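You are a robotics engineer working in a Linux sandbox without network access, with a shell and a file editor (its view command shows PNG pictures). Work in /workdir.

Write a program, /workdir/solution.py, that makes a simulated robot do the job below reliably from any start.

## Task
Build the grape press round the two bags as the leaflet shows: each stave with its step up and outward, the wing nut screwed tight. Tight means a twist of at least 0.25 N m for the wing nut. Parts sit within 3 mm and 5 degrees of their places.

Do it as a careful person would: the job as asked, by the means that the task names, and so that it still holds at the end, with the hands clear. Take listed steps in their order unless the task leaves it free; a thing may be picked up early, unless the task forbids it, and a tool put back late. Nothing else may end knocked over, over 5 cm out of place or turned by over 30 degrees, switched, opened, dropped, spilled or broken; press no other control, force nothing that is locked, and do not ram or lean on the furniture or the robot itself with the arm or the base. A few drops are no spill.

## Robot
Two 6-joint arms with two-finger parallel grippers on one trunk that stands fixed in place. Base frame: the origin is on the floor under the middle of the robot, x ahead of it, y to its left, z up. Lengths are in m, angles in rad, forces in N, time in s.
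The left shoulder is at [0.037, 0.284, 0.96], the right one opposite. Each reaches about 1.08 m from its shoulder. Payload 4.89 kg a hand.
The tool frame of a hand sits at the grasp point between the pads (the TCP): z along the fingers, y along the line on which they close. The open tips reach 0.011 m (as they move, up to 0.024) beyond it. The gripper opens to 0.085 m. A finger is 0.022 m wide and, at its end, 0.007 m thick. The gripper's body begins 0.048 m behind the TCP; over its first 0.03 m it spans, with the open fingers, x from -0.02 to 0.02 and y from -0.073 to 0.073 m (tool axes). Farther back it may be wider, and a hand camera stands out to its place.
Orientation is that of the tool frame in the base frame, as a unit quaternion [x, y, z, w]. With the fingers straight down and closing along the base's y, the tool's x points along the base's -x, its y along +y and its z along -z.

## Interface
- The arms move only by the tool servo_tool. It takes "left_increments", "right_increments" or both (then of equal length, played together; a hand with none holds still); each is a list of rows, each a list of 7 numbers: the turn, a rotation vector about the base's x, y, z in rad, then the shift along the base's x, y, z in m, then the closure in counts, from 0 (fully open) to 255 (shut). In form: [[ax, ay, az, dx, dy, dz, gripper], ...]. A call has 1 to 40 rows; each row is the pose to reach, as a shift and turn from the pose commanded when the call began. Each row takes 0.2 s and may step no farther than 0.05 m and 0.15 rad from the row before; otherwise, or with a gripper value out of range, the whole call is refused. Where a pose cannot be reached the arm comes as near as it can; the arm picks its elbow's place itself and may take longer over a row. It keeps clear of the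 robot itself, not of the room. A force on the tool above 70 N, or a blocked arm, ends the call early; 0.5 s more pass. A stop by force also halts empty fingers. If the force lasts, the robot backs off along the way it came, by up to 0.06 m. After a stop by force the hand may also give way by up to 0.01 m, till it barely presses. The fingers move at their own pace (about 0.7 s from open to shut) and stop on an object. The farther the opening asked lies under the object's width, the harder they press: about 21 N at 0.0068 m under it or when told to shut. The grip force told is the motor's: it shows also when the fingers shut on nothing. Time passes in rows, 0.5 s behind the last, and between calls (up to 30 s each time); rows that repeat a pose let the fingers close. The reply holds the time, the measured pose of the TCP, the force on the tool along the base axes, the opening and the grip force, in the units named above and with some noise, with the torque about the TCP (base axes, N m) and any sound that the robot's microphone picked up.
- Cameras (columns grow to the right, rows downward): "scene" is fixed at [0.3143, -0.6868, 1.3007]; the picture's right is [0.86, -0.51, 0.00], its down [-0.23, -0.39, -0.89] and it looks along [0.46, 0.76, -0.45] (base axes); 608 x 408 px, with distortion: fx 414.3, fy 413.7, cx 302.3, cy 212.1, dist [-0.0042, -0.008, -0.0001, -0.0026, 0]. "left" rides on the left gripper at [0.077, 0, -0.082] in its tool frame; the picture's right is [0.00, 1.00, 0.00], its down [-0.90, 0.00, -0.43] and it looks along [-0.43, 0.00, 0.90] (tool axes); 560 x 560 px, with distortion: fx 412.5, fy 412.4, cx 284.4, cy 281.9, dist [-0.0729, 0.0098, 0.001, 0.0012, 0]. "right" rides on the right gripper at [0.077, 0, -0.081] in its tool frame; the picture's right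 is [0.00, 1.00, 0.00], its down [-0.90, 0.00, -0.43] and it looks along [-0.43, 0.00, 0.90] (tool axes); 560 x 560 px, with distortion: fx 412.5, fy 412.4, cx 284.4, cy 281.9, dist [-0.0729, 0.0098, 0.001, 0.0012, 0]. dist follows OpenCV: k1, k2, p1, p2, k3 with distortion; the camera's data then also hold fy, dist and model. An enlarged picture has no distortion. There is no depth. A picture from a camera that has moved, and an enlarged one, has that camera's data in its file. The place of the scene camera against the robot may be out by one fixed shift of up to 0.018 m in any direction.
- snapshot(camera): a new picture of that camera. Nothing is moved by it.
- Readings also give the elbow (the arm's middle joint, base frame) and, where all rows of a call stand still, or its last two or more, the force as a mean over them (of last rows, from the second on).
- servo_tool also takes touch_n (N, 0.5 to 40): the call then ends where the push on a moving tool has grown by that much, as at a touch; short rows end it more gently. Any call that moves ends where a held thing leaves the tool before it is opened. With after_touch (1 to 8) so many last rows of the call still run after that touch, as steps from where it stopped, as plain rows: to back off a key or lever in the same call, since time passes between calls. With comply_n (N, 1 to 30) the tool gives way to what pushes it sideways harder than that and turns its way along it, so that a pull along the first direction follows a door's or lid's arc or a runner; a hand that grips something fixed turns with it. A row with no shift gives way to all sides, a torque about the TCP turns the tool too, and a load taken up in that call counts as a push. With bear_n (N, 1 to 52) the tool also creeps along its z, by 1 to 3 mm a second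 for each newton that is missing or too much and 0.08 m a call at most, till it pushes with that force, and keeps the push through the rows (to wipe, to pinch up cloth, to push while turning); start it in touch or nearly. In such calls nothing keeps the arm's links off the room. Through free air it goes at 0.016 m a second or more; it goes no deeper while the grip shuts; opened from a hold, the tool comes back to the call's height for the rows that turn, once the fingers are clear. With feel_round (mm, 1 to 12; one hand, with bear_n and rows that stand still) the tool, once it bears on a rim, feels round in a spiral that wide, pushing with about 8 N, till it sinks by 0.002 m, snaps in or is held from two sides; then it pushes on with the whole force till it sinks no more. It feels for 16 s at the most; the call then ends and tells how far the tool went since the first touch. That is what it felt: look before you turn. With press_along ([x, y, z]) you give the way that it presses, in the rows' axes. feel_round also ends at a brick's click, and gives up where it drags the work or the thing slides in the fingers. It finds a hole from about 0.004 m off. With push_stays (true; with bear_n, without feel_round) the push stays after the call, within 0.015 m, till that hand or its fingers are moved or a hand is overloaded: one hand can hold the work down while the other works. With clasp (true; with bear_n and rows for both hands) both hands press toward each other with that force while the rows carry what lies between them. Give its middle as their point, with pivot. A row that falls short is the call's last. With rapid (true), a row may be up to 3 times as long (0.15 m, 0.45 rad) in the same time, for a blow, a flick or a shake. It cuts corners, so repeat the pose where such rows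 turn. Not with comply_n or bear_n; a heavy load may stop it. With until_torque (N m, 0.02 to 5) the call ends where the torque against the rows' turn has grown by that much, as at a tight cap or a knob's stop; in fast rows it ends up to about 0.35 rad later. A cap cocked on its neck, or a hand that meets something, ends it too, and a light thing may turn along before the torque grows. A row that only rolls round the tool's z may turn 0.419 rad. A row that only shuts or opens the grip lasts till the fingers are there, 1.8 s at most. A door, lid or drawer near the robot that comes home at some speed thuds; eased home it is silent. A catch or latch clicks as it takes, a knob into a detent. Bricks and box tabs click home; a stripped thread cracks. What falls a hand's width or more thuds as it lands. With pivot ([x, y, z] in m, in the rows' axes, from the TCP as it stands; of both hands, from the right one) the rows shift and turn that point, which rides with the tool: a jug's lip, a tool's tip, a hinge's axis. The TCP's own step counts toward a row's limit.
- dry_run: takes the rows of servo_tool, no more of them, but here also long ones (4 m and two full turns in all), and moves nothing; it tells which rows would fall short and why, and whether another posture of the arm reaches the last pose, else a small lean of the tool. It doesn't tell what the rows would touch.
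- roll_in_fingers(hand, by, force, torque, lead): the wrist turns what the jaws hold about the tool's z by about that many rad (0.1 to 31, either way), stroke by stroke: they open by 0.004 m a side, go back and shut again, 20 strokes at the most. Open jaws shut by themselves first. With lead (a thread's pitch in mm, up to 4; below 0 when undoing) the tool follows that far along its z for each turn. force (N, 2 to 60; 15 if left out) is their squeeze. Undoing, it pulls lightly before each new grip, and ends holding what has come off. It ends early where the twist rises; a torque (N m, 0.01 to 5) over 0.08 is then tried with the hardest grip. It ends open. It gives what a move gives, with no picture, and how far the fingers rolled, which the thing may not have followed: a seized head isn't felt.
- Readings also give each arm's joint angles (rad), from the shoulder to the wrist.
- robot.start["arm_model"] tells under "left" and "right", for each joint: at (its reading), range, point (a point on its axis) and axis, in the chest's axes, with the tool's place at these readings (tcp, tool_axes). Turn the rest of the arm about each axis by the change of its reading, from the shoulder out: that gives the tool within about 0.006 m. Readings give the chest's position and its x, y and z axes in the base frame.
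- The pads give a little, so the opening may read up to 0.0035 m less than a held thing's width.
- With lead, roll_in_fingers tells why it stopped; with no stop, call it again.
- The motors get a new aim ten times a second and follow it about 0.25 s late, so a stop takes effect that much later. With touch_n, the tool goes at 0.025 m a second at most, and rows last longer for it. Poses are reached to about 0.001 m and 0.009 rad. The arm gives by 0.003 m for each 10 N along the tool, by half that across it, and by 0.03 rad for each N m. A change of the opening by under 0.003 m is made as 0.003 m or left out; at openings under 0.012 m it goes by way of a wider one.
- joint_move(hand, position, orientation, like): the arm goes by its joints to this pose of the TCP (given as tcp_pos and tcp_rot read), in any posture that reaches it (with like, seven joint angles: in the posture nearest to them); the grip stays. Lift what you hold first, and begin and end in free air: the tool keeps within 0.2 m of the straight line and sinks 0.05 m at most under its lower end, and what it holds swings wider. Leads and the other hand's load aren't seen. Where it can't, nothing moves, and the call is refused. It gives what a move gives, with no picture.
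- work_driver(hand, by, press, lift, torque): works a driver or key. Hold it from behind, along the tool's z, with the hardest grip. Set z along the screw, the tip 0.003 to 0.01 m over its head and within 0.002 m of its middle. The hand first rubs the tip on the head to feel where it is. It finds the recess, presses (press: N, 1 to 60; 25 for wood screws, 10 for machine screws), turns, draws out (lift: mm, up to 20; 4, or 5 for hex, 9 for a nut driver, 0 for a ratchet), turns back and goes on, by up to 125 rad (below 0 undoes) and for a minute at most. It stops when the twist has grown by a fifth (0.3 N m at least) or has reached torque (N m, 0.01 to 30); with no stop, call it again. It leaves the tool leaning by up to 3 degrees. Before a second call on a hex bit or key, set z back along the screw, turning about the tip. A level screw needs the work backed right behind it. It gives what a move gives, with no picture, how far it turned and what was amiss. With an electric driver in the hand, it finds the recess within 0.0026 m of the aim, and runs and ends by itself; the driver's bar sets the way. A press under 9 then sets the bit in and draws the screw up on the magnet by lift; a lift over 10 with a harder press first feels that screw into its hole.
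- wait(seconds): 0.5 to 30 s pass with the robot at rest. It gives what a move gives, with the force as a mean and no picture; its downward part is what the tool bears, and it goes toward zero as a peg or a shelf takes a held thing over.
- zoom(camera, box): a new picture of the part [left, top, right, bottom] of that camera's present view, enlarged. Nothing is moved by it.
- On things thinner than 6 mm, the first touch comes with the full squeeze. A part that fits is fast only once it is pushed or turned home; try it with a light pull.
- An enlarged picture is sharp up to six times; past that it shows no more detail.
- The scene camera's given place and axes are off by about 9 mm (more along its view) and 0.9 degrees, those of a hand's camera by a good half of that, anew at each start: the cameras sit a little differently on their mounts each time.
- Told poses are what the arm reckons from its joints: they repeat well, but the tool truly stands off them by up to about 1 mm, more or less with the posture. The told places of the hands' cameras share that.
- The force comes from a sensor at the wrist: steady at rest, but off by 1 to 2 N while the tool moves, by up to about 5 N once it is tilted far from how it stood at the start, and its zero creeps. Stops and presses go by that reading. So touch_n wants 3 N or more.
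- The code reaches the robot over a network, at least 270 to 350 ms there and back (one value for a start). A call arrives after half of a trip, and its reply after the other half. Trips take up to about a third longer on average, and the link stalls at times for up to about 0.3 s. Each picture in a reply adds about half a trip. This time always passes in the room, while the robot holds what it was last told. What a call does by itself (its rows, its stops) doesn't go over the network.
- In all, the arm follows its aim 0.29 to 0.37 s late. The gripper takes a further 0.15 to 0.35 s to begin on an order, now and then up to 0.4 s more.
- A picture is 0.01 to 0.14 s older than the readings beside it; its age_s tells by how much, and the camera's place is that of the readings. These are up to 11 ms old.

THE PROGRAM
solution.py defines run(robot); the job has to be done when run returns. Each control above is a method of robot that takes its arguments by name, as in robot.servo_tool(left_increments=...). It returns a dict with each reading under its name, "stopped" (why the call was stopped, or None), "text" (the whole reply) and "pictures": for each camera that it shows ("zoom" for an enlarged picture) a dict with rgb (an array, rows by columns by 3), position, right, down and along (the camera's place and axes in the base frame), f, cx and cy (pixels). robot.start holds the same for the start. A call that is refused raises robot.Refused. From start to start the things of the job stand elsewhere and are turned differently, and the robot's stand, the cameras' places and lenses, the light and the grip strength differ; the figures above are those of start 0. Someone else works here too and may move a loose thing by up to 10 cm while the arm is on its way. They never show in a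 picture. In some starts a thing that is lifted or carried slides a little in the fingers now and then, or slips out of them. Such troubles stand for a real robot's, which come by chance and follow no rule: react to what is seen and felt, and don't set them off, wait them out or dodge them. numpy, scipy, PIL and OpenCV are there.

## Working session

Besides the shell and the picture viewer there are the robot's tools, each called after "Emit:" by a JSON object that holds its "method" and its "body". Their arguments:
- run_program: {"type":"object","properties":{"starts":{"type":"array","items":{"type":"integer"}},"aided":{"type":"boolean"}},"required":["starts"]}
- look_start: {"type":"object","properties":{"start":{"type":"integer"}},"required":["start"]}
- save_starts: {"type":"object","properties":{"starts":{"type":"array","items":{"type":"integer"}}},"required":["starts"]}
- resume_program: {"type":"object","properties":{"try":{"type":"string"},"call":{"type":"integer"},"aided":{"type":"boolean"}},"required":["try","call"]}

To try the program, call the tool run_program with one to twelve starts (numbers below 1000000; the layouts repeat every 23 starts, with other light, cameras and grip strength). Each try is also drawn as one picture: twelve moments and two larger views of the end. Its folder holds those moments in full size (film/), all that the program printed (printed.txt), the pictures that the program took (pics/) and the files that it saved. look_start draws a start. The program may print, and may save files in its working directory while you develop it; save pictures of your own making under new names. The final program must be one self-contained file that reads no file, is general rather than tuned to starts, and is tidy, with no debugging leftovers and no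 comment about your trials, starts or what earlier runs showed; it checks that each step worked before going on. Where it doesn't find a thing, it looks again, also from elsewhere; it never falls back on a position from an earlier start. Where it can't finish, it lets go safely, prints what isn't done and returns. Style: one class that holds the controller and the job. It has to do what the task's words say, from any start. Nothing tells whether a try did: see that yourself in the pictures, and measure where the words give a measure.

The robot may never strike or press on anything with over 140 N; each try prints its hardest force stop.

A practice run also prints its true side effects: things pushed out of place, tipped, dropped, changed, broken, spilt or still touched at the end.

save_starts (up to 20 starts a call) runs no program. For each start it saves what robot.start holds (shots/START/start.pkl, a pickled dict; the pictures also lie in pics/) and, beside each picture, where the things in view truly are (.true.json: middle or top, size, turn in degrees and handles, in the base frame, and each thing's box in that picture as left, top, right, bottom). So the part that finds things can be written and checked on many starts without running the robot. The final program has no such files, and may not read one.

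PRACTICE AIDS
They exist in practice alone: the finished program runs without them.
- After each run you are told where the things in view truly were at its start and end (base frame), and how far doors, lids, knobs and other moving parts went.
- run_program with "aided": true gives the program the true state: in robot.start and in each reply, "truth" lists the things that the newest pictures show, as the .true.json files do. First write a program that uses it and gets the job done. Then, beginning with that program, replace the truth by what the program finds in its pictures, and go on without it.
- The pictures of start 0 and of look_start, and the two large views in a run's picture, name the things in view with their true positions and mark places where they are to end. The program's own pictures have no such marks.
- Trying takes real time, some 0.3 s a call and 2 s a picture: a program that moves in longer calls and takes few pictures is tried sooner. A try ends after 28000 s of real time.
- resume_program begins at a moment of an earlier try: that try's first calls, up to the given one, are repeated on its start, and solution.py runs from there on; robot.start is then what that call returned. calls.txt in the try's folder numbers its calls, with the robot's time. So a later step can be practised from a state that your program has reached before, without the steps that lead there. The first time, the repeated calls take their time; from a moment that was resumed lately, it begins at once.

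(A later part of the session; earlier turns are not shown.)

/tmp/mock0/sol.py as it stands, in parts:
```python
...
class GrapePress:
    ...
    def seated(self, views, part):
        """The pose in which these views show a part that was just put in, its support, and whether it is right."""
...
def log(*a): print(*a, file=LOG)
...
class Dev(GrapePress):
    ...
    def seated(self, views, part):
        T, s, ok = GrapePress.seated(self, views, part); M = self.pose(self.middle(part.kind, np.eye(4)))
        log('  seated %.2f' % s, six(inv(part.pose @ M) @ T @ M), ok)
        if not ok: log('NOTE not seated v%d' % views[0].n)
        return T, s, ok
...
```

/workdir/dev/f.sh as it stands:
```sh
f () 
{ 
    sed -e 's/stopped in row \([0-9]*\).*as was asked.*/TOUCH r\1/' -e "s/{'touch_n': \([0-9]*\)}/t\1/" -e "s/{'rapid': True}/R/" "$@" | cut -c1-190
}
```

Emit:
{"method": "run_program", "body": {"starts": [0,1,2,3,4,5,6,7,8,10,11,14], "aided": true}}

```text
start 0: the program ran to its end; ended at 1440 s after 614 calls; force stops 0; side effects: sk half0 on the floor; picture: runs/016_start0/film.png
truly, at the start (base frame, m): grape bag middle [0.88, -0.099, 0.774], turned 60.0 degrees; grape bag middle [0.928, 0.025, 0.774], turned -91.0 degrees; basket stave middle [0.777, 0.506, 0.8], turned 177.0 degrees; basket stave middle [0.775, 0.47, 0.8], turned 177.0 degrees; basket stave middle [0.774, 0.434, 0.8], turned 177.0 degrees; basket stave middle [0.772, 0.398, 0.8], turned 177.0 degrees; basket stave middle [0.77, 0.362, 0.8], turned 177.0 degrees; basket stave middle [0.769, 0.326, 0.8], turned 177.0 degrees; basket stave middle [0.771, -0.022, 0.8], turned -2.0 degrees; basket stave middle [0.77, -0.058, 0.8], turned -2.0 degrees; basket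 stave middle [0.768, -0.094, 0.8], turned -2.0 degrees; basket stave middle [0.767, -0.13, 0.8], turned -2.0 degrees; basket stave middle [0.766, -0.166, 0.8], turned -2.0 degrees; basket stave middle [0.764, -0.202, 0.8], turned -2.0 degrees; iron hoop middle [0.907, 0.526, 0.748], turned -83.0 degrees; half round board middle [0.672, -0.031, 0.754], turned -138.0 degrees
truly, at the end (base frame, m): grape bag middle [0.82, 0.149, 0.808], turned -90.0 degrees; grape bag middle [1.001, 0.08, 0.762], turned 7.0 degrees; basket stave middle [0.777, 0.506, 0.8], turned 177.0 degrees; basket stave middle [0.775, 0.47, 0.8], turned 177.0 degrees; basket stave middle [0.774, 0.434, 0.8], turned 177.0 degrees; basket stave middle [0.772, 0.398, 0.8], turned 177.0 degrees; basket stave middle [0.77, 0.362, 0.8], turned 177.0 degrees; basket stave middle [0.769, 0.326, 0.8], turned 177.0 degrees; basket stave middle [0.79, 0.089, 0.828], turned 0.0 degrees; basket stave middle [0.77, -0.058, 0.8], turned -2.0 degrees; basket stave middle [0.768, -0.094, 0.8], turned -2.0 degrees; basket stave middle [0.767, -0.13, 0.8], turned -2.0 degrees; basket stave middle [0.766, -0.166, 0.8], turned -2.0 degrees; basket stave middle [0.764, -0.202, 0.8], turned -2.0 degrees; iron hoop middle [0.907, 0.526, 0.748], turned -83.0 degrees; half round board middle [0.454, -0.764, 0.014], turned 174.0 degrees
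failed bag 1

start 1: the program ran to its end; ended at 921 s after 394 calls; force stops 0; side effects: none; picture: runs/016_start1/film.png
truly, at the start (base frame, m): grape bag middle [0.83, -0.075, 0.774], turned 2.0 degrees; grape bag middle [0.89, -0.345, 0.774], turned 63.0 degrees; basket stave middle [0.76, 0.403, 0.8], turned -179.0 degrees; basket stave middle [0.76, 0.367, 0.8], turned -179.0 degrees; basket stave middle [0.761, 0.331, 0.8], turned -179.0 degrees; basket stave middle [0.762, 0.295, 0.8], turned -179.0 degrees; basket stave middle [0.762, 0.259, 0.8], turned -179.0 degrees; basket stave middle [0.763, 0.223, 0.8], turned -179.0 degrees; basket stave middle [0.775, -0.135, 0.8], turned 0.0 degrees; basket stave middle [0.775, -0.171, 0.8], turned 0.0 degrees; basket stave middle [0.775, -0.207, 0.8], turned 0.0 degrees; basket stave middle [0.775, -0.243, 0.8], turned 0.0 degrees; basket stave middle [0.775, -0.279, 0.8], turned 0.0 degrees; basket stave middle [0.775, -0.315, 0.8], turned 0.0 degrees; iron hoop middle [1.014, 0.386, 0.748], turned -84.0 degrees; half round board middle [0.691, -0.166, 0.754], turned -122.0 degrees
truly, at the end (base frame, m): grape bag middle [0.76, 0.05, 0.808], turned 89.0 degrees; grape bag middle [0.821, 0.049, 0.808], turned -90.0 degrees; basket stave middle [0.782, 0.404, 0.8], turned 177.0 degrees; basket stave middle [0.781, 0.368, 0.8], turned 177.0 degrees; basket stave middle [0.779, 0.331, 0.8], turned 177.0 degrees; basket stave middle [0.778, 0.296, 0.8], turned 177.0 degrees; basket stave middle [0.777, 0.26, 0.8], turned 177.0 degrees; basket stave middle [0.775, 0.223, 0.8], turned 176.0 degrees; basket stave middle [0.79, -0.011, 0.828], turned 0.0 degrees; basket stave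 middle [0.775, -0.171, 0.8], turned 0.0 degrees; basket stave middle [0.775, -0.207, 0.8], turned 0.0 degrees; basket stave middle [0.775, -0.243, 0.8], turned 0.0 degrees; basket stave middle [0.775, -0.279, 0.8], turned 0.0 degrees; basket stave middle [0.775, -0.315, 0.8], turned 0.0 degrees; iron hoop middle [1.014, 0.386, 0.748], turned -84.0 degrees; half round board middle [0.821, 0.05, 0.856], turned -90.0 degrees

start 2: the program ran to its end; ended at 881 s after 428 calls; force stops 0; side effects: sk wing nut on the floor; picture: runs/016_start2/film.png
truly, at the start (base frame, m): grape bag middle [0.957, 0.042, 0.774], turned 51.0 degrees; grape bag middle [0.868, -0.363, 0.774], turned -26.0 degrees; basket stave middle [0.775, 0.415, 0.8], turned 180.0 degrees; basket stave middle [0.775, 0.379, 0.8], turned 180.0 degrees; basket stave middle [0.775, 0.343, 0.8], turned 180.0 degrees; basket stave middle [0.775, 0.307, 0.8], turned 180.0 degrees; basket stave middle [0.775, 0.271, 0.8], turned 180.0 degrees; basket stave middle [0.775, 0.235, 0.8], turned 180.0 degrees; basket stave middle [0.791, -0.089, 0.8], turned 0.0 degrees; basket stave middle [0.791, -0.125, 0.8], turned 0.0 degrees; basket stave middle [0.791, -0.161, 0.8], turned 0.0 degrees; basket stave middle [0.79, -0.197, 0.8], turned 0.0 degrees; basket stave middle [0.79, -0.233, 0.8], turned 0.0 degrees; basket stave middle [0.79, -0.269, 0.8], turned 0.0 degrees; iron hoop middle [0.93, 0.44, 0.748], turned -51.0 degrees; half round board middle [0.954, -0.172, 0.754], turned 63.0 degrees
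truly, at the end (base frame, m): grape bag middle [0.759, 0.049, 0.808], turned 89.0 degrees; grape bag middle [0.82, 0.05, 0.808], turned -89.0 degrees; basket stave middle [0.775, 0.415, 0.8], turned 180.0 degrees; basket stave middle [0.775, 0.379, 0.8], turned 180.0 degrees; basket stave middle [0.775, 0.343, 0.8], turned 180.0 degrees; basket stave middle [0.775, 0.307, 0.8], turned 180.0 degrees; basket stave middle [0.775, 0.271, 0.8], turned 180.0 degrees; basket stave middle [0.775, 0.235, 0.8], turned 180.0 degrees; basket stave middle [0.716, -0.07, 0.747], turned 30.0 degrees; basket stave middle [0.79, -0.011, 0.828], turned 0.0 degrees; basket stave middle [0.786, -0.158, 0.8], turned 1.0 degrees; basket stave middle [0.787, -0.193, 0.8], turned 1.0 degrees; basket stave middle [0.788, -0.229, 0.8], turned 1.0 degrees; basket stave middle [0.788, -0.265, 0.8], turned 1.0 degrees; iron hoop middle [0.93, 0.44, 0.748], turned -51.0 degrees; half round board middle [0.96, -0.175, 0.754], turned 60.0 degrees
failed nut 0

start 3: the program ran to its end; ended at 935 s after 431 calls; force stops 0; side effects: sk half0 on the floor; picture: runs/016_start3/film.png
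truly, at the start (base frame, m): grape bag middle [0.832, -0.049, 0.774], turned -159.0 degrees; grape bag middle [1.015, -0.245, 0.774], turned 34.0 degrees; basket stave middle [0.802, 0.46, 0.8], turned 170.0 degrees; basket stave middle [0.796, 0.425, 0.8], turned 170.0 degrees; basket stave middle [0.79, 0.389, 0.8], turned 170.0 degrees; basket stave middle [0.783, 0.354, 0.8], turned 170.0 degrees; basket stave middle [0.777, 0.318, 0.8], turned 170.0 degrees; basket stave middle [0.771, 0.283, 0.8], turned 170.0 degrees; basket stave middle [0.711, -0.035, 0.8], turned 8.0 degrees; basket stave middle [0.717, -0.07, 0.8], turned 8.0 degrees; basket stave middle [0.722, -0.106, 0.8], turned 8.0 degrees; basket stave middle [0.727, -0.142, 0.8], turned 8.0 degrees; basket stave middle [0.732, -0.177, 0.8], turned 8.0 degrees; basket stave middle [0.737, -0.213, 0.8], turned 8.0 degrees; iron hoop middle [0.965, 0.492, 0.748], turned -175.0 degrees; half round board middle [0.669, 0.062, 0.754], turned 173.0 degrees
truly, at the end (base frame, m): grape bag middle [0.821, 0.15, 0.808], turned -91.0 degrees; grape bag middle [0.759, 0.149, 0.808], turned 90.0 degrees; basket stave middle [0.802, 0.46, 0.8], turned 170.0 degrees; basket stave middle [0.796, 0.425, 0.8], turned 170.0 degrees; basket stave middle [0.79, 0.389, 0.8], turned 170.0 degrees; basket stave middle [0.783, 0.354, 0.8], turned 170.0 degrees; basket stave middle [0.777, 0.318, 0.8], turned 170.0 degrees; basket stave middle [0.771, 0.283, 0.8], turned 170.0 degrees; basket stave middle [0.79, 0.089, 0.828], turned 0.0 degrees; basket stave middle [0.717, -0.071, 0.8], turned 8.0 degrees; basket stave middle [0.722, -0.106, 0.8], turned 8.0 degrees; basket stave middle [0.727, -0.142, 0.8],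 turned 8.0 degrees; basket stave middle [0.732, -0.177, 0.8], turned 8.0 degrees; basket stave middle [0.737, -0.213, 0.8], turned 8.0 degrees; iron hoop middle [0.965, 0.492, 0.748], turned -175.0 degrees; half round board middle [0.821, 0.149, 0.856], turned -90.0 degrees

start 4: the program ran to its end; ended at 804 s after 350 calls; force stops 0; side effects: none; picture: runs/016_start4/film.png
truly, at the start (base frame, m): grape bag middle [0.893, -0.19, 0.774], turned 150.0 degrees; grape bag middle [0.827, -0.329, 0.774], turned 52.0 degrees; basket stave middle [0.835, 0.494, 0.8], turned 154.0 degrees; basket stave middle [0.819, 0.462, 0.8], turned 154.0 degrees; basket stave middle [0.803, 0.43, 0.8], turned 154.0 degrees; basket stave middle [0.787, 0.397, 0.8], turned 154.0 degrees; basket stave middle [0.771, 0.365, 0.8], turned 154.0 degrees; basket stave middle [0.755, 0.333, 0.8], turned 154.0 degrees; basket stave middle [0.709, -0.074, 0.8], turned 10.0 degrees; basket stave middle [0.715, -0.109, 0.8], turned 10.0 degrees; basket stave middle [0.721, -0.145, 0.8], turned 10.0 degrees; basket stave middle [0.727, -0.18, 0.8], turned 10.0 degrees; basket stave middle [0.733, -0.216, 0.8], turned 10.0 degrees; basket stave middle [0.739, -0.251, 0.8], turned 10.0 degrees; iron hoop middle [1.064, 0.399, 0.748], turned 158.0 degrees; half round board middle [0.884, -0.002, 0.754], turned -88.0 degrees
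truly, at the end (base frame, m): grape bag middle [0.82, 0.1, 0.808], turned -90.0 degrees; grape bag middle [0.759, 0.1, 0.808], turned 90.0 degrees; basket stave middle [0.835, 0.495, 0.8], turned 154.0 degrees; basket stave middle [0.819, 0.462, 0.8], turned 154.0 degrees; basket stave middle [0.803, 0.43, 0.8], turned 154.0 degrees; basket stave middle [0.787, 0.398, 0.8], turned 154.0 degrees; basket stave middle [0.771, 0.365, 0.8], turned 154.0 degrees; basket stave middle [0.756, 0.333, 0.8], turned 154.0 degrees; basket stave middle [0.79, 0.039, 0.828], turned 0.0 degrees; basket stave middle [0.714, -0.11, 0.8], turned 9.0 degrees; basket stave middle [0.72, -0.145, 0.8], turned 9.0 degrees; basket stave middle [0.725, -0.181, 0.8], turned 9.0 degrees; basket stave middle [0.731, -0.216, 0.8], turned 9.0 degrees; basket stave middle [0.737, -0.252, 0.8], turned 9.0 degrees; iron hoop middle [1.064, 0.399, 0.748], turned 158.0 degrees; half round board middle [0.82, 0.099, 0.856], turned -90.0 degrees

start 5: the program ran to its end; ended at 1000 s after 451 calls; force stops 0; side effects: sk half0 on the floor; picture: runs/016_start5/film.png
truly, at the start (base frame, m): grape bag middle [0.976, -0.142, 0.774], turned -121.0 degrees; grape bag middle [0.968, 0.032, 0.774], turned -78.0 degrees; basket stave middle [0.727, 0.463, 0.8], turned 162.0 degrees; basket stave middle [0.716, 0.429, 0.8], turned 162.0 degrees; basket stave middle [0.705, 0.395, 0.8], turned 162.0 degrees; basket stave middle [0.694, 0.36, 0.8], turned 162.0 degrees; basket stave middle [0.683, 0.326, 0.8], turned 162.0 degrees; basket stave middle [0.672, 0.292, 0.8], turned 162.0 degrees; basket stave middle [0.784, 0.001, 0.8], turned -3.0 degrees; basket stave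 middle [0.782, -0.035, 0.8], turned -3.0 degrees; basket stave middle [0.781, -0.071, 0.8], turned -3.0 degrees; basket stave middle [0.779, -0.107, 0.8], turned -3.0 degrees; basket stave middle [0.777, -0.143, 0.8], turned -3.0 degrees; basket stave middle [0.776, -0.179, 0.8], turned -3.0 degrees; iron hoop middle [0.848, 0.427, 0.748], turned 89.0 degrees; half round board middle [0.666, 0.085, 0.754], turned 92.0 degrees
truly, at the end (base frame, m): grape bag middle [0.82, 0.149, 0.808], turned -90.0 degrees; grape bag middle [0.76, 0.15, 0.808], turned 90.0 degrees; basket stave middle [0.727, 0.463, 0.8], turned 162.0 degrees; basket stave middle [0.716, 0.429, 0.8], turned 162.0 degrees; basket stave middle [0.705, 0.395, 0.8], turned 162.0 degrees; basket stave middle [0.694, 0.36, 0.8], turned 162.0 degrees; basket stave middle [0.683, 0.326, 0.8], turned 162.0 degrees; basket stave middle [0.672, 0.292, 0.8], turned 162.0 degrees; basket stave middle [0.749, -0.044, 0.745], turned -3.0 degrees; basket stave middle [0.79, 0.089, 0.828], turned 0.0 degrees; basket stave middle [0.781, -0.074, 0.8], turned -3.0 degrees; basket stave middle [0.779, -0.11, 0.8], turned -3.0 degrees; basket stave middle [0.778, -0.146, 0.8], turned -3.0 degrees; basket stave middle [0.776, -0.182, 0.8], turned -3.0 degrees; iron hoop middle [0.848, 0.427, 0.748], turned 89.0 degrees; half round board middle [0.821, 0.149, 0.856], turned -90.0 degrees

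start 6: the program ran to its end; ended at 806 s after 354 calls; force stops 0; side effects: none; picture: runs/016_start6/film.png
truly, at the start (base frame, m): grape bag middle [0.934, -0.123, 0.774], turned 114.0 degrees; grape bag middle [0.657, -0.099, 0.774], turned -92.0 degrees; basket stave middle [0.74, 0.302, 0.8], turned -171.0 degrees; basket stave middle [0.745, 0.266, 0.8], turned -171.0 degrees; basket stave middle [0.751, 0.231, 0.8], turned -171.0 degrees; basket stave middle [0.756, 0.195, 0.8], turned -171.0 degrees; basket stave middle [0.761, 0.16, 0.8], turned -171.0 degrees; basket stave middle [0.767, 0.124, 0.8], turned -171.0 degrees; basket stave middle [0.795, -0.265, 0.8], turned 20.0 degrees; basket stave middle [0.808, -0.299, 0.8], turned 20.0 degrees; basket stave middle [0.82, -0.333, 0.8], turned 20.0 degrees; basket stave middle [0.833, -0.367, 0.8], turned 20.0 degrees; basket stave middle [0.845, -0.4, 0.8], turned 20.0 degrees; basket stave middle [0.857, -0.434, 0.8], turned 20.0 degrees; iron hoop middle [0.94, 0.104, 0.748], turned 87.0 degrees; half round board middle [0.953, -0.276, 0.754], turned -138.0 degrees
truly, at the end (base frame, m): grape bag middle [0.76, -0.05, 0.808], turned 90.0 degrees; grape bag middle [0.82, -0.05, 0.808], turned -90.0 degrees; basket stave middle [0.74, 0.302, 0.8], turned -171.0 degrees; basket stave middle [0.745, 0.267, 0.8], turned -171.0 degrees; basket stave middle [0.751, 0.231, 0.8], turned -171.0 degrees; basket stave middle [0.757, 0.195, 0.8], turned -171.0 degrees; basket stave middle [0.762, 0.16, 0.8], turned -171.0 degrees; basket stave middle [0.768, 0.124, 0.8], turned -171.0 degrees; basket stave middle [0.79, -0.111, 0.828], turned 0.0 degrees; basket stave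 middle [0.808, -0.299, 0.8], turned 20.0 degrees; basket stave middle [0.82, -0.333, 0.8], turned 20.0 degrees; basket stave middle [0.833, -0.367, 0.8], turned 20.0 degrees; basket stave middle [0.845, -0.4, 0.8], turned 20.0 degrees; basket stave middle [0.857, -0.434, 0.8], turned 20.0 degrees; iron hoop middle [0.94, 0.104, 0.748], turned 87.0 degrees; half round board middle [0.678, -0.324, 0.754], turned -60.0 degrees

start 7: the program ran to its end; ended at 1131 s after 527 calls; force stops 0; side effects: none; picture: runs/016_start7/film.png
truly, at the start (base frame, m): grape bag middle [0.928, -0.387, 0.774], turned -52.0 degrees; grape bag middle [0.958, -0.195, 0.774], turned 45.0 degrees; basket stave middle [0.727, 0.452, 0.8], turned -163.0 degrees; basket stave middle [0.738, 0.418, 0.8], turned -163.0 degrees; basket stave middle [0.749, 0.383, 0.8], turned -163.0 degrees; basket stave middle [0.759, 0.349, 0.8], turned -163.0 degrees; basket stave middle [0.77, 0.315, 0.8], turned -163.0 degrees; basket stave middle [0.781, 0.28, 0.8], turned -163.0 degrees; basket stave middle [0.814, -0.175, 0.8], turned -11.0 degrees; basket stave middle [0.807, -0.21, 0.8], turned -11.0 degrees; basket stave middle [0.8, -0.245, 0.8], turned -11.0 degrees; basket stave middle [0.793, -0.281, 0.8], turned -11.0 degrees; basket stave middle [0.786, -0.316, 0.8], turned -11.0 degrees; basket stave middle [0.779, -0.351, 0.8], turned -11.0 degrees; iron hoop middle [1.026, 0.273, 0.748], turned 34.0 degrees; half round board middle [0.684, -0.053, 0.754], turned 115.0 degrees
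truly, at the end (base frame, m): grape bag middle [1.05, -0.439, 0.76], turned -138.0 degrees; grape bag middle [0.82, 0.049, 0.808], turned -90.0 degrees; basket stave middle [0.727, 0.452, 0.8], turned -163.0 degrees; basket stave middle [0.738, 0.418, 0.8], turned -163.0 degrees; basket stave middle [0.749, 0.383, 0.8], turned -163.0 degrees; basket stave middle [0.759, 0.349, 0.8], turned -163.0 degrees; basket stave middle [0.77, 0.315, 0.8], turned -163.0 degrees; basket stave middle [0.781, 0.28, 0.8], turned -163.0 degrees; basket stave middle [0.79, -0.011, 0.828], turned 0.0 degrees; basket stave middle [0.807, -0.21, 0.8], turned -11.0 degrees; basket stave middle [0.8, -0.245, 0.8], turned -11.0 degrees; basket stave middle [0.793, -0.281, 0.8], turned -11.0 degrees; basket stave middle [0.786, -0.316, 0.8], turned -11.0 degrees; basket stave middle [0.779, -0.351, 0.8], turned -11.0 degrees; iron hoop middle [1.026, 0.273, 0.748], turned 34.0 degrees; half round board middle [0.821, 0.05, 0.856], turned -90.0 degrees
failed bag 1

start 8: the program ran to its end; ended at 1012 s after 462 calls; force stops 0; side effects: sk pulp0 on the floor; picture: runs/016_start8/film.png
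truly, at the start (base frame, m): grape bag middle [1.001, -0.062, 0.774], turned 88.0 degrees; grape bag middle [0.993, -0.38, 0.774], turned 49.0 degrees; basket stave middle [0.782, 0.365, 0.8], turned 180.0 degrees; basket stave middle [0.781, 0.329, 0.8], turned 180.0 degrees; basket stave middle [0.781, 0.293, 0.8], turned 180.0 degrees; basket stave middle [0.781, 0.257, 0.8], turned 180.0 degrees; basket stave middle [0.781, 0.221, 0.8], turned 180.0 degrees; basket stave middle [0.78, 0.185, 0.8], turned 180.0 degrees; basket stave middle [0.832, -0.093, 0.8], turned 5.0 degrees; basket stave middle [0.835, -0.129, 0.8], turned 5.0 degrees; basket stave middle [0.838, -0.165, 0.8], turned 5.0 degrees; basket stave middle [0.841, -0.201, 0.8], turned 5.0 degrees; basket stave middle [0.844, -0.237, 0.8], turned 5.0 degrees; basket stave middle [0.847, -0.273, 0.8], turned 5.0 degrees; iron hoop middle [0.945, 0.371, 0.748], turned 101.0 degrees; half round board middle [0.728, -0.147, 0.754], turned -136.0 degrees
truly, at the end (base frame, m): grape bag middle [0.821, 0.05, 0.808], turned -90.0 degrees; basket stave middle [0.781, 0.365, 0.8], turned -179.0 degrees; basket stave middle [0.782, 0.329, 0.8], turned -179.0 degrees; basket stave middle [0.782, 0.293, 0.8], turned -179.0 degrees; basket stave middle [0.783, 0.257, 0.8], turned -179.0 degrees; basket stave middle [0.784, 0.221, 0.8], turned -179.0 degrees; basket stave middle [0.784, 0.185, 0.8], turned -179.0 degrees; basket stave middle [0.758, -0.088, 0.745], turned -131.0 degrees; basket stave middle [0.79, -0.011, 0.828], turned 0.0 degrees; basket stave middle [0.838, -0.165, 0.8], turned 5.0 degrees; basket stave middle [0.841, -0.201, 0.8], turned 5.0 degrees; basket stave middle [0.844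, -0.237, 0.8], turned 5.0 degrees; basket stave middle [0.847, -0.273, 0.8], turned 5.0 degrees; iron hoop middle [0.945, 0.371, 0.748], turned 101.0 degrees; half round board middle [0.82, 0.05, 0.856], turned -90.0 degrees; half round board middle [0.682, -0.299, 0.754], turned 118.0 degrees
failed bag 1

start 10: the program ran to its end; ended at 566 s after 246 calls; force stops 0; side effects: none; picture: runs/016_start10/film.png
truly, at the start (base frame, m): grape bag middle [0.985, -0.163, 0.774], turned 175.0 degrees; grape bag middle [0.99, 0.034, 0.774], turned -98.0 degrees; basket stave middle [0.826, 0.408, 0.8], turned 169.0 degrees; basket stave middle [0.819, 0.373, 0.8], turned 169.0 degrees; basket stave middle [0.812, 0.337, 0.8], turned 169.0 degrees; basket stave middle [0.805, 0.302, 0.8], turned 169.0 degrees; basket stave middle [0.797, 0.267, 0.8], turned 169.0 degrees; basket stave middle [0.79, 0.231, 0.8], turned 169.0 degrees; basket stave middle [0.833, -0.062, 0.8], turned 5.0 degrees; basket stave middle [0.836, -0.097, 0.8], turned 5.0 degrees; basket stave middle [0.839, -0.133, 0.8], turned 5.0 degrees; basket stave middle [0.842, -0.169, 0.8], turned 5.0 degrees; basket stave middle [0.846, -0.205, 0.8], turned 5.0 degrees; basket stave middle [0.849, -0.241, 0.8], turned 5.0 degrees; iron hoop middle [0.95, 0.236, 0.748], turned -80.0 degrees; half round board middle [0.746, -0.171, 0.754], turned -78.0 degrees
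truly, at the end (base frame, m): grape bag middle [0.822, 0.099, 0.808], turned -90.0 degrees; grape bag middle [0.76, 0.099, 0.808], turned 89.0 degrees; basket stave middle [0.827, 0.408, 0.8], turned 170.0 degrees; basket stave middle [0.82, 0.373, 0.8], turned 170.0 degrees; basket stave middle [0.814, 0.337, 0.8], turned 170.0 degrees; basket stave middle [0.807, 0.302, 0.8], turned 170.0 degrees; basket stave middle [0.801, 0.266, 0.8], turned 170.0 degrees; basket stave middle [0.795, 0.231, 0.8], turned 170.0 degrees; basket stave middle [0.79, 0.039, 0.828], turned 0.0 degrees; basket stave middle [0.823, -0.102, 0.8], turned -7.0 degrees; basket stave middle [0.819, -0.138, 0.8], turned -7.0 degrees; basket stave middle [0.815, -0.173, 0.8], turned -7.0 degrees; basket stave middle [0.81, -0.209, 0.8], turned -7.0 degrees; basket stave middle [0.805, -0.245, 0.8], turned -7.0 degrees; iron hoop middle [0.95, 0.236, 0.748], turned -80.0 degrees; half round board middle [0.821, 0.1, 0.856], turned -90.0 degrees

start 11: the program ran to its end; ended at 658 s after 276 calls; force stops 0; side effects: none; picture: runs/016_start11/film.png
truly, at the start (base frame, m): grape bag middle [0.986, -0.067, 0.774], turned -67.0 degrees; grape bag middle [0.907, -0.305, 0.774], turned -76.0 degrees; basket stave middle [0.813, 0.402, 0.8], turned 177.0 degrees; basket stave middle [0.812, 0.366, 0.8], turned 177.0 degrees; basket stave middle [0.81, 0.33, 0.8], turned 177.0 degrees; basket stave middle [0.808, 0.294, 0.8], turned 177.0 degrees; basket stave middle [0.806, 0.258, 0.8], turned 177.0 degrees; basket stave middle [0.804, 0.222, 0.8], turned 177.0 degrees; basket stave middle [0.79, -0.089, 0.8], turned 0.0 degrees; basket stave middle [0.79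, -0.125, 0.8], turned 0.0 degrees; basket stave middle [0.791, -0.161, 0.8], turned 0.0 degrees; basket stave middle [0.791, -0.197, 0.8], turned 0.0 degrees; basket stave middle [0.791, -0.233, 0.8], turned 0.0 degrees; basket stave middle [0.792, -0.269, 0.8], turned 0.0 degrees; iron hoop middle [1.032, 0.315, 0.748], turned -22.0 degrees; half round board middle [0.708, -0.17, 0.754], turned 84.0 degrees
truly, at the end (base frame, m): grape bag middle [0.759, 0.05, 0.808], turned 90.0 degrees; grape bag middle [0.82, 0.05, 0.808], turned -90.0 degrees; basket stave middle [0.813, 0.402, 0.8], turned 177.0 degrees; basket stave middle [0.812, 0.366, 0.8], turned 177.0 degrees; basket stave middle [0.81, 0.33, 0.8], turned 177.0 degrees; basket stave middle [0.808, 0.294, 0.8], turned 177.0 degrees; basket stave middle [0.806, 0.258, 0.8], turned 177.0 degrees; basket stave middle [0.804, 0.222, 0.8], turned 177.0 degrees; basket stave middle [0.79, -0.01, 0.828], turned 0.0 degrees; basket stave middle [0.79, -0.125, 0.8], turned 0.0 degrees; basket stave middle [0.791, -0.161, 0.8], turned 0.0 degrees; basket stave middle [0.791, -0.197, 0.8], turned 0.0 degrees; basket stave middle [0.791, -0.233, 0.8], turned 0.0 degrees; basket stave middle [0.792, -0.269, 0.8], turned 0.0 degrees; iron hoop middle [1.032, 0.315, 0.748], turned -22.0 degrees; half round board middle [0.82, 0.05, 0.856], turned -90.0 degrees

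start 14: the program ran to its end; ended at 1371 s after 633 calls; force stops 0; side effects: none; picture: runs/016_start14/film.png
truly, at the start (base frame, m): grape bag middle [0.73, -0.11, 0.774], turned 90.0 degrees; grape bag middle [0.97, -0.24, 0.774], turned 172.0 degrees; basket stave middle [0.793, 0.547, 0.8], turned 171.0 degrees; basket stave middle [0.787, 0.512, 0.8], turned 171.0 degrees; basket stave middle [0.781, 0.476, 0.8], turned 171.0 degrees; basket stave middle [0.776, 0.44, 0.8], turned 171.0 degrees; basket stave middle [0.77, 0.405, 0.8], turned 171.0 degrees; basket stave middle [0.764, 0.369, 0.8], turned 171.0 degrees; basket stave middle [0.791, 0.013, 0.8], turned 2.0 degrees; basket stave middle [0.792, -0.023, 0.8], turned 2.0 degrees; basket stave middle [0.794, -0.059, 0.8], turned 2.0 degrees; basket stave middle [0.795, -0.094, 0.8], turned 2.0 degrees; basket stave middle [0.797, -0.13, 0.8], turned 2.0 degrees; basket stave middle [0.798, -0.166, 0.8], turned 2.0 degrees; iron hoop middle [0.994, 0.424, 0.748], turned -93.0 degrees; half round board middle [0.68, 0.245, 0.754], turned -85.0 degrees
truly, at the end (base frame, m): grape bag middle [0.755, 0.153, 0.812], turned 88.0 degrees; grape bag middle [0.822, 0.151, 0.808], turned -87.0 degrees; basket stave middle [0.793, 0.547, 0.8], turned 171.0 degrees; basket stave middle [0.787, 0.512, 0.8], turned 171.0 degrees; basket stave middle [0.781, 0.476, 0.8], turned 171.0 degrees; basket stave middle [0.776, 0.44, 0.8], turned 171.0 degrees; basket stave middle [0.77, 0.405, 0.8], turned 171.0 degrees; basket stave middle [0.764, 0.369, 0.8], turned 171.0 degrees; basket stave middle [0.943, 0.13, 0.745], turned -5.0 degrees; basket stave middle [0.792, -0.023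, 0.8], turned 2.0 degrees; basket stave middle [0.794, -0.058, 0.8], turned 2.0 degrees; basket stave middle [0.795, -0.094, 0.8], turned 2.0 degrees; basket stave middle [0.797, -0.131, 0.8], turned 2.0 degrees; basket stave middle [0.798, -0.166, 0.8], turned 2.0 degrees; iron hoop middle [0.994, 0.424, 0.748], turned -93.0 degrees; half round board middle [0.82, 0.15, 0.856], turned -90.0 degrees
failed stave 0
```

```bash
cd /workdir && cat > dev/ev.py <<'EOF'
# ev.py RUN [starts]: the chain of events in short
import glob,re,sys
for d in sorted(glob.glob(f'/workdir/runs/{sys.argv[1]}_start*/log.txt'),key=lambda p:int(re.search(r'start(\d+)',p)[1])):
    s=re.search(r'start(\d+)',d)[1]
    if len(sys.argv)>2 and s not in sys.argv[2:]: continue
    out=[]; last=None
    nums=lambda t:' '.join(x.rstrip('.') for x in t.split())
    for l in open(d):
        if m:=re.match(r'TAKE #(\d+) (\w+).*cost ([\d.]+).*lean (\d+) slant (-?\d+)',l): out.append(f'T{m[2][:2]}#{m[1]}'); last=None
        elif 'let fall' in l: out.append('fall')
        elif 'held thing left' in l: out.append('DROP'+l.split()[0])
        elif m:=re.match(r'NOTE stray (\w+) \[(\d+).*?\] ([\d.]+) ?(?:\[(.*?)\] \[(.*?)\])?',l):
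            if float(m[3])>0.6:
                t=f'{m[1][:2]}({nums(m[4])})up({nums(m[5])})'; key=(m[1],[round(float(x)/15) for x in (m[4]+' '+m[5]).split()])
                if key!=last: out.append(f'v{m[2]} '+t)
                last=key
            elif out[-1:]!=['?']: out.append('?')
        elif m:=re.match(r'NOTE tumble \w+ (None|\[(.*)\])',l): out.append('tumble'+('-' if m[1]=='None' else f'({nums(m[2])})'))
        elif m:=re.match(r'NOTE drag #(\d+) \w+ \[(.*?)\] (None|\[(.*)\])',l): out.append(f'drag#{m[1]}'+('-' if m[3]=='None' else f'({nums(m[4])})')); last=None
        elif 'took False' in l: out.append('x')
        elif re.match(r'  seated.*False',l): out.append('unseated')
        elif re.match(r'  seated.*True',l): out.append('OK\n    ')
        elif 'FAILED' in l: out.append('FAILED\n    ')
    print('==',s,' '.join(out).rstrip())
EOF
python3 dev/ev.py 016
```

```text
== 0 Tba#22 fall v40 ba(1003 106 24)up(-98 -19 0) v51 ba(1002 105 27)up(-95 -32 0) tumble- Tba#59 tumble- Tba#71 OK
     drag#85(-30 -52) v100 ba(997 77 27)up(-95 -32 0) tumble(-59 30 75) Tba#108 x v123 ba(997 77 27)up(-95 -32 0) tumble(-59 30 75) Tba#131 x v146 ba(997 77 27)up(-95 -32 0) tumble(-59 30 75) Tba#154 x v169 ba(997 77 27)up(-95 -32 0) tumble(-59 30 75) Tba#177 x v192 ba(997 77 27)up(-95 -32 0) tumble(-59 30 75) Tba#200 x v215 ba(997 77 27)up(-95 -32 0) tumble(-59 30 75) Tba#223 x v238 ba(997 77 27)up(-95 -32 0) FAILED
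     Tst#246 fall v264 st(839 -31 5)up(-100 0 0) drag#283(52 -30) v298 st(890 -59 5)up(-100 0 0) Tst#317 DROP#325 v336 st(894 -19 5)up(-100 0 0) Tst#344 Tst#356 DROP#361 x v372 st(623 23 5)up(100 -0 0) Tst#391 OK
     Tbo#404 fall ? Tbo#489 OK
     Tnu#501 fall ? v542 nu(709 -38 20)up(-95 13 -27) tumble(-8 -1 100) Tnu#565 Tnu#600
== 1 Tba#22 fall v41 ba(893 -44 21)up(-100 6 -0) tumble- Tba#60 OK
     drag#72(16 -58) v87 ba(913 -72 21)up(-100 6 -0) tumble(-40 13 90) Tba#95 Tba#114 fall v133 ba(723 430 30)up(-89 -45 0) tumble(-31 -23 92) Tba#152 v173 ba(646 443 21)up(-100 6 -0) tumble(-34 9 94) Tba#192 Tba#212 OK
     Tst#225 fall v244 st(861 -100 13)up(0 -100 -0) drag#263(58 16) v278 st(894 -109 5)up(100 -0 -0) Tst#286 DROP#294 v305 st(895 -110 5)up(100 0 0) Tst#313 Tst#324 OK
     Tbo#337 fall Tbo#352 OK
     Tnu#365 fall Tnu#380
== 2 Tba#22 fall ? v52 ba(883 -149 21)up(-100 6 -0) tumble(-33 11 94) Tba#60 Tba#78 OK
     Tba#91 fall Tba#106 OK
     Tst#119 fall v137 st(762 -60 48)up(-92 8 -38) drag#145(-58 -16) v160 st(715 -69 7)up(-98 19 0) Tst#179 OK
     Tbo#191 fall Tbo#206 OK
     Tnu#219 fall ? FAILED
== 3 Tba#22 fall v40 ba(943 -18 21)up(-100 6 -0) tumble(-34 9 94) Tba#59 Tba#80 OK
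     Tba#93 fall v111 ba(837 -183 42)up(87 41 -28) v122 ba(834 -188 21)up(-100 -6 0) drag#130(58 -16) v145 ba(843 -180 21)up(-100 -6 -0) tumble(-35 7 94) Tba#153 Tba#171 OK
     Tst#184 fall v203 st(712 -35 59)up(1 0 100) Tst#211 OK
     Tbo#224 fall ? Tbo#342 OK
     Tnu#355 fall ? Tnu#418
== 4 Tba#22 fall v41 ba(813 -186 21)up(-100 6 -0) tumble(-32 14 94) Tba#60 DROP#66 ? v88 ba(734 -445 21)up(-100 -6 -0) tumble(-34 -9 94) Tba#96 Tba#116 x Tba#126 OK
     Tba#139 fall Tba#154 OK
     Tst#167 fall v185 st(691 30 5)up(100 -0 -0) drag#204(-21 -21) v220 st(671 11 5)up(100 -0 0) Tst#228 Tst#240 OK
     Tbo#252 fall v271 bo(701 350 14)up(-10 -2 -99) v282 bo(701 350 19)up(39 -0 -92) tumble(12 97 21) Tbo#290 Tbo#308 OK
     Tnu#321 fall Tnu#336
== 5 Tba#22 fall v41 ba(998 -259 21)up(-100 6 -0) tumble(-35 -7 94) Tba#60 Tba#80 OK
     Tba#93 fall Tba#109 OK
     Tst#122 fall v140 st(773 -15 73)up(-38 23 90) drag#148(-58 -16) v163 st(744 -42 5)up(-100 0 0) Tst#171 OK
     Tbo#184 fall v203 bo(820 -274 14)up(0 0 -100) tumble(-0 98 21) Tbo#222 ? Tbo#331 OK
     Tnu#343 fall v361 bo(758 -45 2)up(-42 0 -91) ? v401 st(786 135 56)up(-35 48 81) v419 st(673 292 60)up(-0 0 100) v430 st(789 142 54)up(27 53 80) Tnu#438
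== 6 Tba#22 fall v41 ba(634 -165 19)up(100 0 -0) tumble(25 11 96) Tba#60 v81 ba(699 -318 19)up(100 0 -0) tumble(25 11 96) Tba#89 v110 ba(699 -318 19)up(100 0 -0) tumble(25 11 96) Tba#118 Tba#136 OK
     Tba#149 fall Tba#165 Tba#177 OK
     Tst#189 fall v207 st(695 -208 5)up(-100 0 0) drag#226(-29 -8) v241 st(668 -216 5)up(-100 -0 0) Tst#249 DROP#254 x v265 st(665 -216 5)up(-100 0 0) Tst#273 Tst#284 OK
     Tbo#297 fall Tbo#312 OK
     Tnu#325 fall Tnu#340
== 7 Tba#22 fall ? Tba#85 Tba#96 OK
     FAILED
     Tst#251 fall ? v281 st(643 -34 13)up(-0 -100 -0) drag#289- v299 st(643 -33 13)up(-0 -100 0) Tst#307 Tst#319 OK
     Tbo#331 fall v350 bo(759 -383 22)up(100 0 0) ? v383 bo(665 -236 14)up(0 -0 -100) ? Tbo#420 Tbo#432 OK
     Tnu#444 fall v463 nu(641 353 20)up(91 32 -27) ? v485 nu(641 353 20)up(-91 -32 -27) tumble(-59 -8 80) Tnu#493 Tnu#513
== 8 Tba#22 Tba#34 x Tba#43 fall Tba#59 OK
     Tba#72 Tba#85 fall ? FAILED
     Tst#242 fall v261 st(769 -91 18)up(-93 -24 -26) v272 st(769 -91 18)up(-95 -19 -26) drag#280(-52 30) v295 st(758 -88 5)up(-100 -0 0) Tst#303 DROP#308 x v319 st(836 -130 60)up(-0 0 100) Tst#327 OK
     Tbo#339 fall v357 bo(683 -264 22)up(86 0 -50) tumble(31 0 95) Tbo#376 Tbo#394 OK
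     Tnu#407 fall Tnu#422 Tnu#434 DROP#440 Tnu#448
== 10 Tba#22 x Tba#32 fall v51 ba(903 -261 21)up(-100 -6 -0) tumble(-34 9 94) Tba#70 Tba#88 OK
     Tba#101 Tba#112 fall Tba#127 OK
     Tst#140 fall v158 st(828 -67 60)up(1 0 100) Tst#166 OK
     Tbo#178 fall Tbo#194 OK
     Tnu#207 fall v225 st(795 230 59)up(0 0 100) Tnu#233
== 11 Tba#22 fall v41 ba(991 -337 21)up(-100 6 -0) tumble(-34 -9 94) Tba#60 Tba#78 OK
     Tba#91 fall Tba#107 Tba#119 OK
     Tst#132 fall v150 st(845 -121 5)up(100 -0 0) drag#169(52 -30) v184 st(895 -149 5)up(100 -0 0) Tst#203 OK
     Tbo#216 fall Tbo#233 OK
     Tnu#246 DROP#254 fall Tnu#262
== 14 Tba#22 fall Tba#38 OK
     Tba#57 DROP#63 drag#71(-60 -0) v86 ba(683 -104 21)up(-100 6 -0) drag#105(0 30) v119 ba(683 -104 21)up(-100 6 -0) tumble(-34 9 94) Tba#127 Tba#147 fall Tba#163 OK
     Tst#176 fall v195 st(783 158 54)up(-27 -41 87) v206 st(779 125 59)up(-16 66 73) drag#214(-52 -30) ? v239 st(943 130 5)up(100 -0 0) drag#247- v257 st(943 130 5)up(100 -0 0) Tst#265 x v279 st(943 130 5)up(100 -0 0) Tst#287 x v301 st(943 130 5)up(100 -0 0) Tst#309 x v323 st(944 130 5)up(100 -0 0) Tst#331 x v345 st(943 130 5)up(100 -0 0) FAILED
     Tbo#353 fall Tbo#368 OK
     Tnu#381 fall ? v491 nu(706 262 20)up(95 -13 -27) tumble(89 13 44) Tnu#499 ? v538 nu(676 303 20)up(95 -13 -27) tumble(12 -1 99) Tnu#546 x ? v579 nu(648 288 20)up(91 -32 -27) tumble(31 -4 95) Tnu#587 Tnu#605 DROP#611 x Tnu#619
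```

```bash
cd /workdir && . dev/f.sh; seg(){ awk -v a="TAKE #$2 " -v n=$3 'index($0,a){p=1} p&&c++<n' runs/016_start$1/log.txt | f; echo; }; seg 0 108 9; seg 14 265 8; seg 0 317 8; seg 1 286 8; seg 6 249 8; seg 8 303 8; seg 14 57 12
```

```text
TAKE #108 bag [997.  44.] right cost 18.6 bite [18.  0. 34.] lean 46 slant -7 to d[-141.1 -609.    30.8] r[19.4 36.4 -1. ]
  #109 278.2s l R z360.5 miss [-1.4 -0.2  0.5] [-0.1 -0.5  0. ] F [-0.2  0.6 -0.6] T [-7. -2. -2.] w85.2 
  #110 283.1s r R z106.5 miss [ 0.1 -0.1  0.5] [ 0.  -0.1 -0.4] F [-0.6  2.2  1. ] T [-28.  -1. -19.] w85.2 
  #112 287.8s r t6 z91.3 miss [ 6.7  3.5 49.6] [ 0.7 -0.7  0.6] F [ 0.1  0.7 -0.3] T [-8. -7. -4.] w85.2 stopped in row 14 (right hand): the arm was blocked (forearm on something outside); t
  #113 290.2s r  z136.6 miss [0.1 0.1 0.2] [-0.1 -0.2 -0. ] F [-1.2  1.9  0.3] T [-20. -11. -22.] w85.2 
  took False moved d[-0.   0.1  2.5] r[-0.2 -0.1  0. ] support 0.92
  #114 294.8s r R z359.4 miss [-0.4  0.1 -0.6] [ 0.1 -0.   0. ] F [0.4 0.1 1.3] T [-1.  3.  0.] w85.2 
  #115 296.8s l R z389.7 miss [-0.4  0.3 -0.3] [ 0.  -0.2  0.1] F [ 0.   0.5 -0.4] T [-7.  1. -1.] w85.2 
  #115 296.8s r R z390.6 miss [0.  0.4 0.6] [0.  0.1 0.1] F [-0.4 -0.2  0.5] T [ 4. -9. -2.] w85.2 

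TAKE #265 stave [938.  76.] left cost 16.5 bite [ 0.  0. 54.] lean 46 slant -0 to d[  0. -61.  34.] r[  0.   0. -90.]
  #266 597.9s l R z95.6 miss [-1.  -0.8 -0. ] [-0.2 -0.   0.1] F [ 0.2  1.8 -1.3] T [-26.   0.   1.] w37.2 
  #268 601.5s l t6 z53.1 miss [ 0.2 -0.1 27. ] [ 0.3 -0.6  0.4] F [ 0.3  1.6 -1.4] T [-26.   1.  -2.] w37.2 TOUCH r11
  #269 603.8s l  z98.9 miss [0.2 0.  0.8] [-0.2  0.8 -0.1] F [ 0.4  2.  -1.5] T [-29.   3.  -5.] w37.2 
  took False moved d[-0.  -0.4 -0. ] r[-0.2  0.  -0. ] support 0.96
  #270 607.8s l R z360.2 miss [-0.7 -0.1  0.2] [-0.3 -0.3 -0.5] F [0.5 0.  0. ] T [ 3.  3. -3.] w85.2 
  #271 609.8s l R z389.4 miss [ 0.9 -0.1 -0.6] [0.2 0.3 0.2] F [ 0.3  0.7 -0.1] T [-9.  1. -2.] w85.2 
  #271 609.8s r R z390.2 miss [-0.2  0.8  0.2] [ 0.  -0.  -0.1] F [-0.7 -0.4  0. ] T [  6. -11.   0.] w85.2 

TAKE #317 stave [850. -23.] right cost 25.8 bite [ 0. -0. 70.] lean 0 slant 0 to d[ 142.9 -129.2    5. ] r[ 100.2   42.5 -100.2]
  #318 776.3s r R z91.0 miss [ 1.  -0.   0.1] [ 0.6 -0.1 -0.1] F [0.4 0.3 0.6] T [-4.  3. -1.] w45.2 
  #320 780.7s r t6 z25.9 miss [ 0.1 -0.6  0.3] [ 0.3 -0.2 -0.1] F [ 0.6  0.6 -0.1] T [-9.  4. -2.] w45.2 
  #321 782.5s r  z26.0  F [ 0.5  0.3 -0.1] T [-4.  3. -3.] w24.8 
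  #322 784.6s r  z56.1 miss [0.2 0.3 0.1] [-0. -0.  0.] F [ 1.8  0.2 -0.8] T [-4. 22. -4.] w24.8 
  took True moved d[ 0.   0.5 -0.9] r[ 0. -0. -0.] support 0.93
  #323 787.8s r R z220.8 miss [ 0.3 -0.5  0.1] [-0.1  0.4  0.2] F [ 0.8  0.2 -0.6] T [-1.  5. -2.] w24.8 
  held v324 d[ 0.  -0.6  0.7] r[-0.1  0.3  0.1] origin [ 0.  -0.7  1.1] support 0.90

TAKE #286 stave [ 840. -102.] right cost 24.9 bite [ 0.  0. 70.] lean 4 slant 0 to d[ 142.9 -198.5    5. ] r[-35.7 -84.8 -35.7]
  #287 667.3s r R z91.9 miss [-0.7 -0.8  0.2] [ 0.  -0.1  0.1] F [-0.8  0.3  0.8] T [-6. -9.  2.] w45.2 
  #289 671.6s r t6 z25.9 miss [ 0.3 -0.4 -0.4] [ 0.  -0.  -0.3] F [-0.6  0.7  0.8] T [-13.  -8.   3.] w45.2 
  #290 673.9s r  z26.1  F [-0.4  1.   0.6] T [-18.  -4.   2.] w24.8 
  #291 676.0s r  z55.7 miss [ 0.1  0.  -0.4] [ 0.  0. -0.] F [-0.7  0.7  0.1] T [-12.  -8.   1.] w24.8 
  took True moved d[-0.   0.1 -0.4] r[-0.  0. -0.] support 1.00
  #292 680.1s r R z221.7 miss [0.4 0.6 0.3] [ 0.1 -0.2  0.1] F [-0.9  0.4 -0.2] T [ -8. -13.   1.] w24.8 
  held v293 d[-0.6  0.5  1.2] r[ 0.  -0.3 -0.1] origin [-0.5  0.4  1.5] support 0.96

TAKE #249 stave [ 722. -221.] right cost 16.5 bite [ 0.  0. 70.] lean 46 slant 0 to d[-147.2  -60.     0. ] r[ 0.   0.  89.9]
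  #250 567.4s r R z95.2 miss [ 0.4 -0.6 -0.3] [0.1 0.1 0.4] F [-1.  -0.7  1.6] T [10.  3.  4.] w45.2 
  #252 571.9s r t6 z25.6 miss [ 0.5  0.3 -0.5] [ 0.2  0.  -0.2] F [-0.9 -0.6  1.8] T [9. 4. 1.] w45.2 
  #253 574.6s r  z25.7  F [-1.  -0.6  2. ] T [9. 5. 4.] w24.7 
  #254 576.5s r  z55.6 miss [-55.    0.8  -0.1] [-0.1  0.  -0. ] F [-1.6 -0.7  0.7] T [ 11. -13.   5.] w0.0 stopped in row 6 (right hand): the held thing left the tool; the commanded pose is
  #255 579.6s r  z101.1 miss [-0.4 -0.2  0.5] [ 0.1 -0.   0.2] F [-1.2 -1.   0.5] T [ 12. -10.   5.] w44.8 
  took False moved d[0.  0.4 0.3] r[-0. -0. -0.] support 0.98
  #256 583.0s r R z359.9 miss [-0.6  0.3 -0.1] [ 0.1 -0.2 -0.3] F [-0.3  0.2 -0.6] T [-4. -5. -4.] w84.7 

TAKE #303 stave [ 836. -130.] right cost 1.5 bite [-2.  0. 94.] lean 4 slant 0 to d[  0. -61.  34.] r[  0.   0. -90.]
  #304 651.3s r R z155.4 miss [ 0.   0.4 -0.3] [ 0.2 -0.5  0.1] F [-0.1 -0.4  0.4] T [ 6. -2.  0.] w25.9 
  #306 654.5s r t6 z117.2 miss [0.2 0.3 0.5] [-0. -0.  0.] F [ 0.2 -0.2  0.4] T [4. 5. 0.] w25.9 
  #307 656.4s r  z116.7  F [-0.3 -0.2  0.6] T [ 2. -1.  1.] w5.9 
  #308 658.4s r  z146.8 miss [-0.2  0.1  0.1] [ 0. -0.  0.] F [-0.3 -0.3 -0.4] T [ 5. -4. -2.] w0.0 stopped in row 5 (right hand): the held thing left the tool; the commanded pose is now the
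  #309 661.2s r  z192.2 miss [ 0.2 -0.2  0.4] [ 0. -0.  0.] F [-0.5 -0.1 -0.8] T [ 5. -6. -2.] w25.9 
  took False moved d[ 0.  -0.2  0. ] r[-0.  -0.   0.1] support 0.99
  #310 664.9s r R z359.7 miss [-0.5  0.2 -0.3] [ 0.  -0.2 -0.1] F [-0.1 -0.3  0.1] T [ 7.  0. -1.] w85.1 

TAKE #57 bag [ 760. -110.] right cost 27.5 bite [29.  0. 40.] lean 14 slant -14 to d[ -97.8 -183.     0. ] r[  0.   0. 135.]
  #58 134.0s r R z125.7 miss [-0.2 -0.  -0.1] [0.3 0.3 0.3] F [-0.1 -0.2  0.3] T [ 1. -1.  3.] w61.2 
  #60 138.7s r t6 z51.6 miss [-0.3 -1.4  0.7] [-0.1 -0.1  0.2] F [ 0.4 -0.6  0.6] T [6. 8. 5.] w61.2 
  #61 140.8s r  z52.3  F [-0.4 -0.1  3.8] T [-5. 18.  2.] w49.6 
  #62 142.8s r  z80.9 miss [ 0.2  0.2 -1.4] [-0.1 -0.2 -0.1] F [ 0.3  0.8 -2.2] T [-13.   4.  -2.] w49.6 
  took True moved d[ 0.5  0.3 -0. ] r[-0.   0.  -0.4] support 0.88
  #63 144.6s r R z272.5 miss [  59.5 -101.     0.1] [-0.3 -0.  44.7] F [-0.3  0.  -0.5] T [ 1. -7.  1.] w21.9 stopped in row 5 (right hand): the held thing left the tool; the commanded pose 
  #64 147.3s r  z272.4 miss [ 0.   0.  -0.1] [-0. -0.  0.] F [-0.5  0.4 -0.6] T [-4. -9.  1.] w85.2 
  #65 150.3s r R z360.7 miss [-0.6 -0.2  0.7] [0.5 0.  0. ] F [ 0.   0.1 -0.3] T [-3. -1.  1.] w84.8 
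  #66 152.3s l R z389.5 miss [ 0.3 -0.3 -0.5] [ 0.  -0.   0.2] F [-0.2 -0.2  0.4] T [ 3. -4.  0.] w85.2 
  #66 152.3s r R z389.7 miss [ 0.5  0.5 -0.3] [-0.5 -0.2  0.1] F [-0.1 -1.  -0.2] T [13. -1.  2.] w85.2 
  #69 155.7s l R z390.3 miss [-0.5 -0.1  0.3] [ 0.   0.  -0.2] F [-0.1  0.5 -0.1] T [-6. -4. -3.] w85.2 
```

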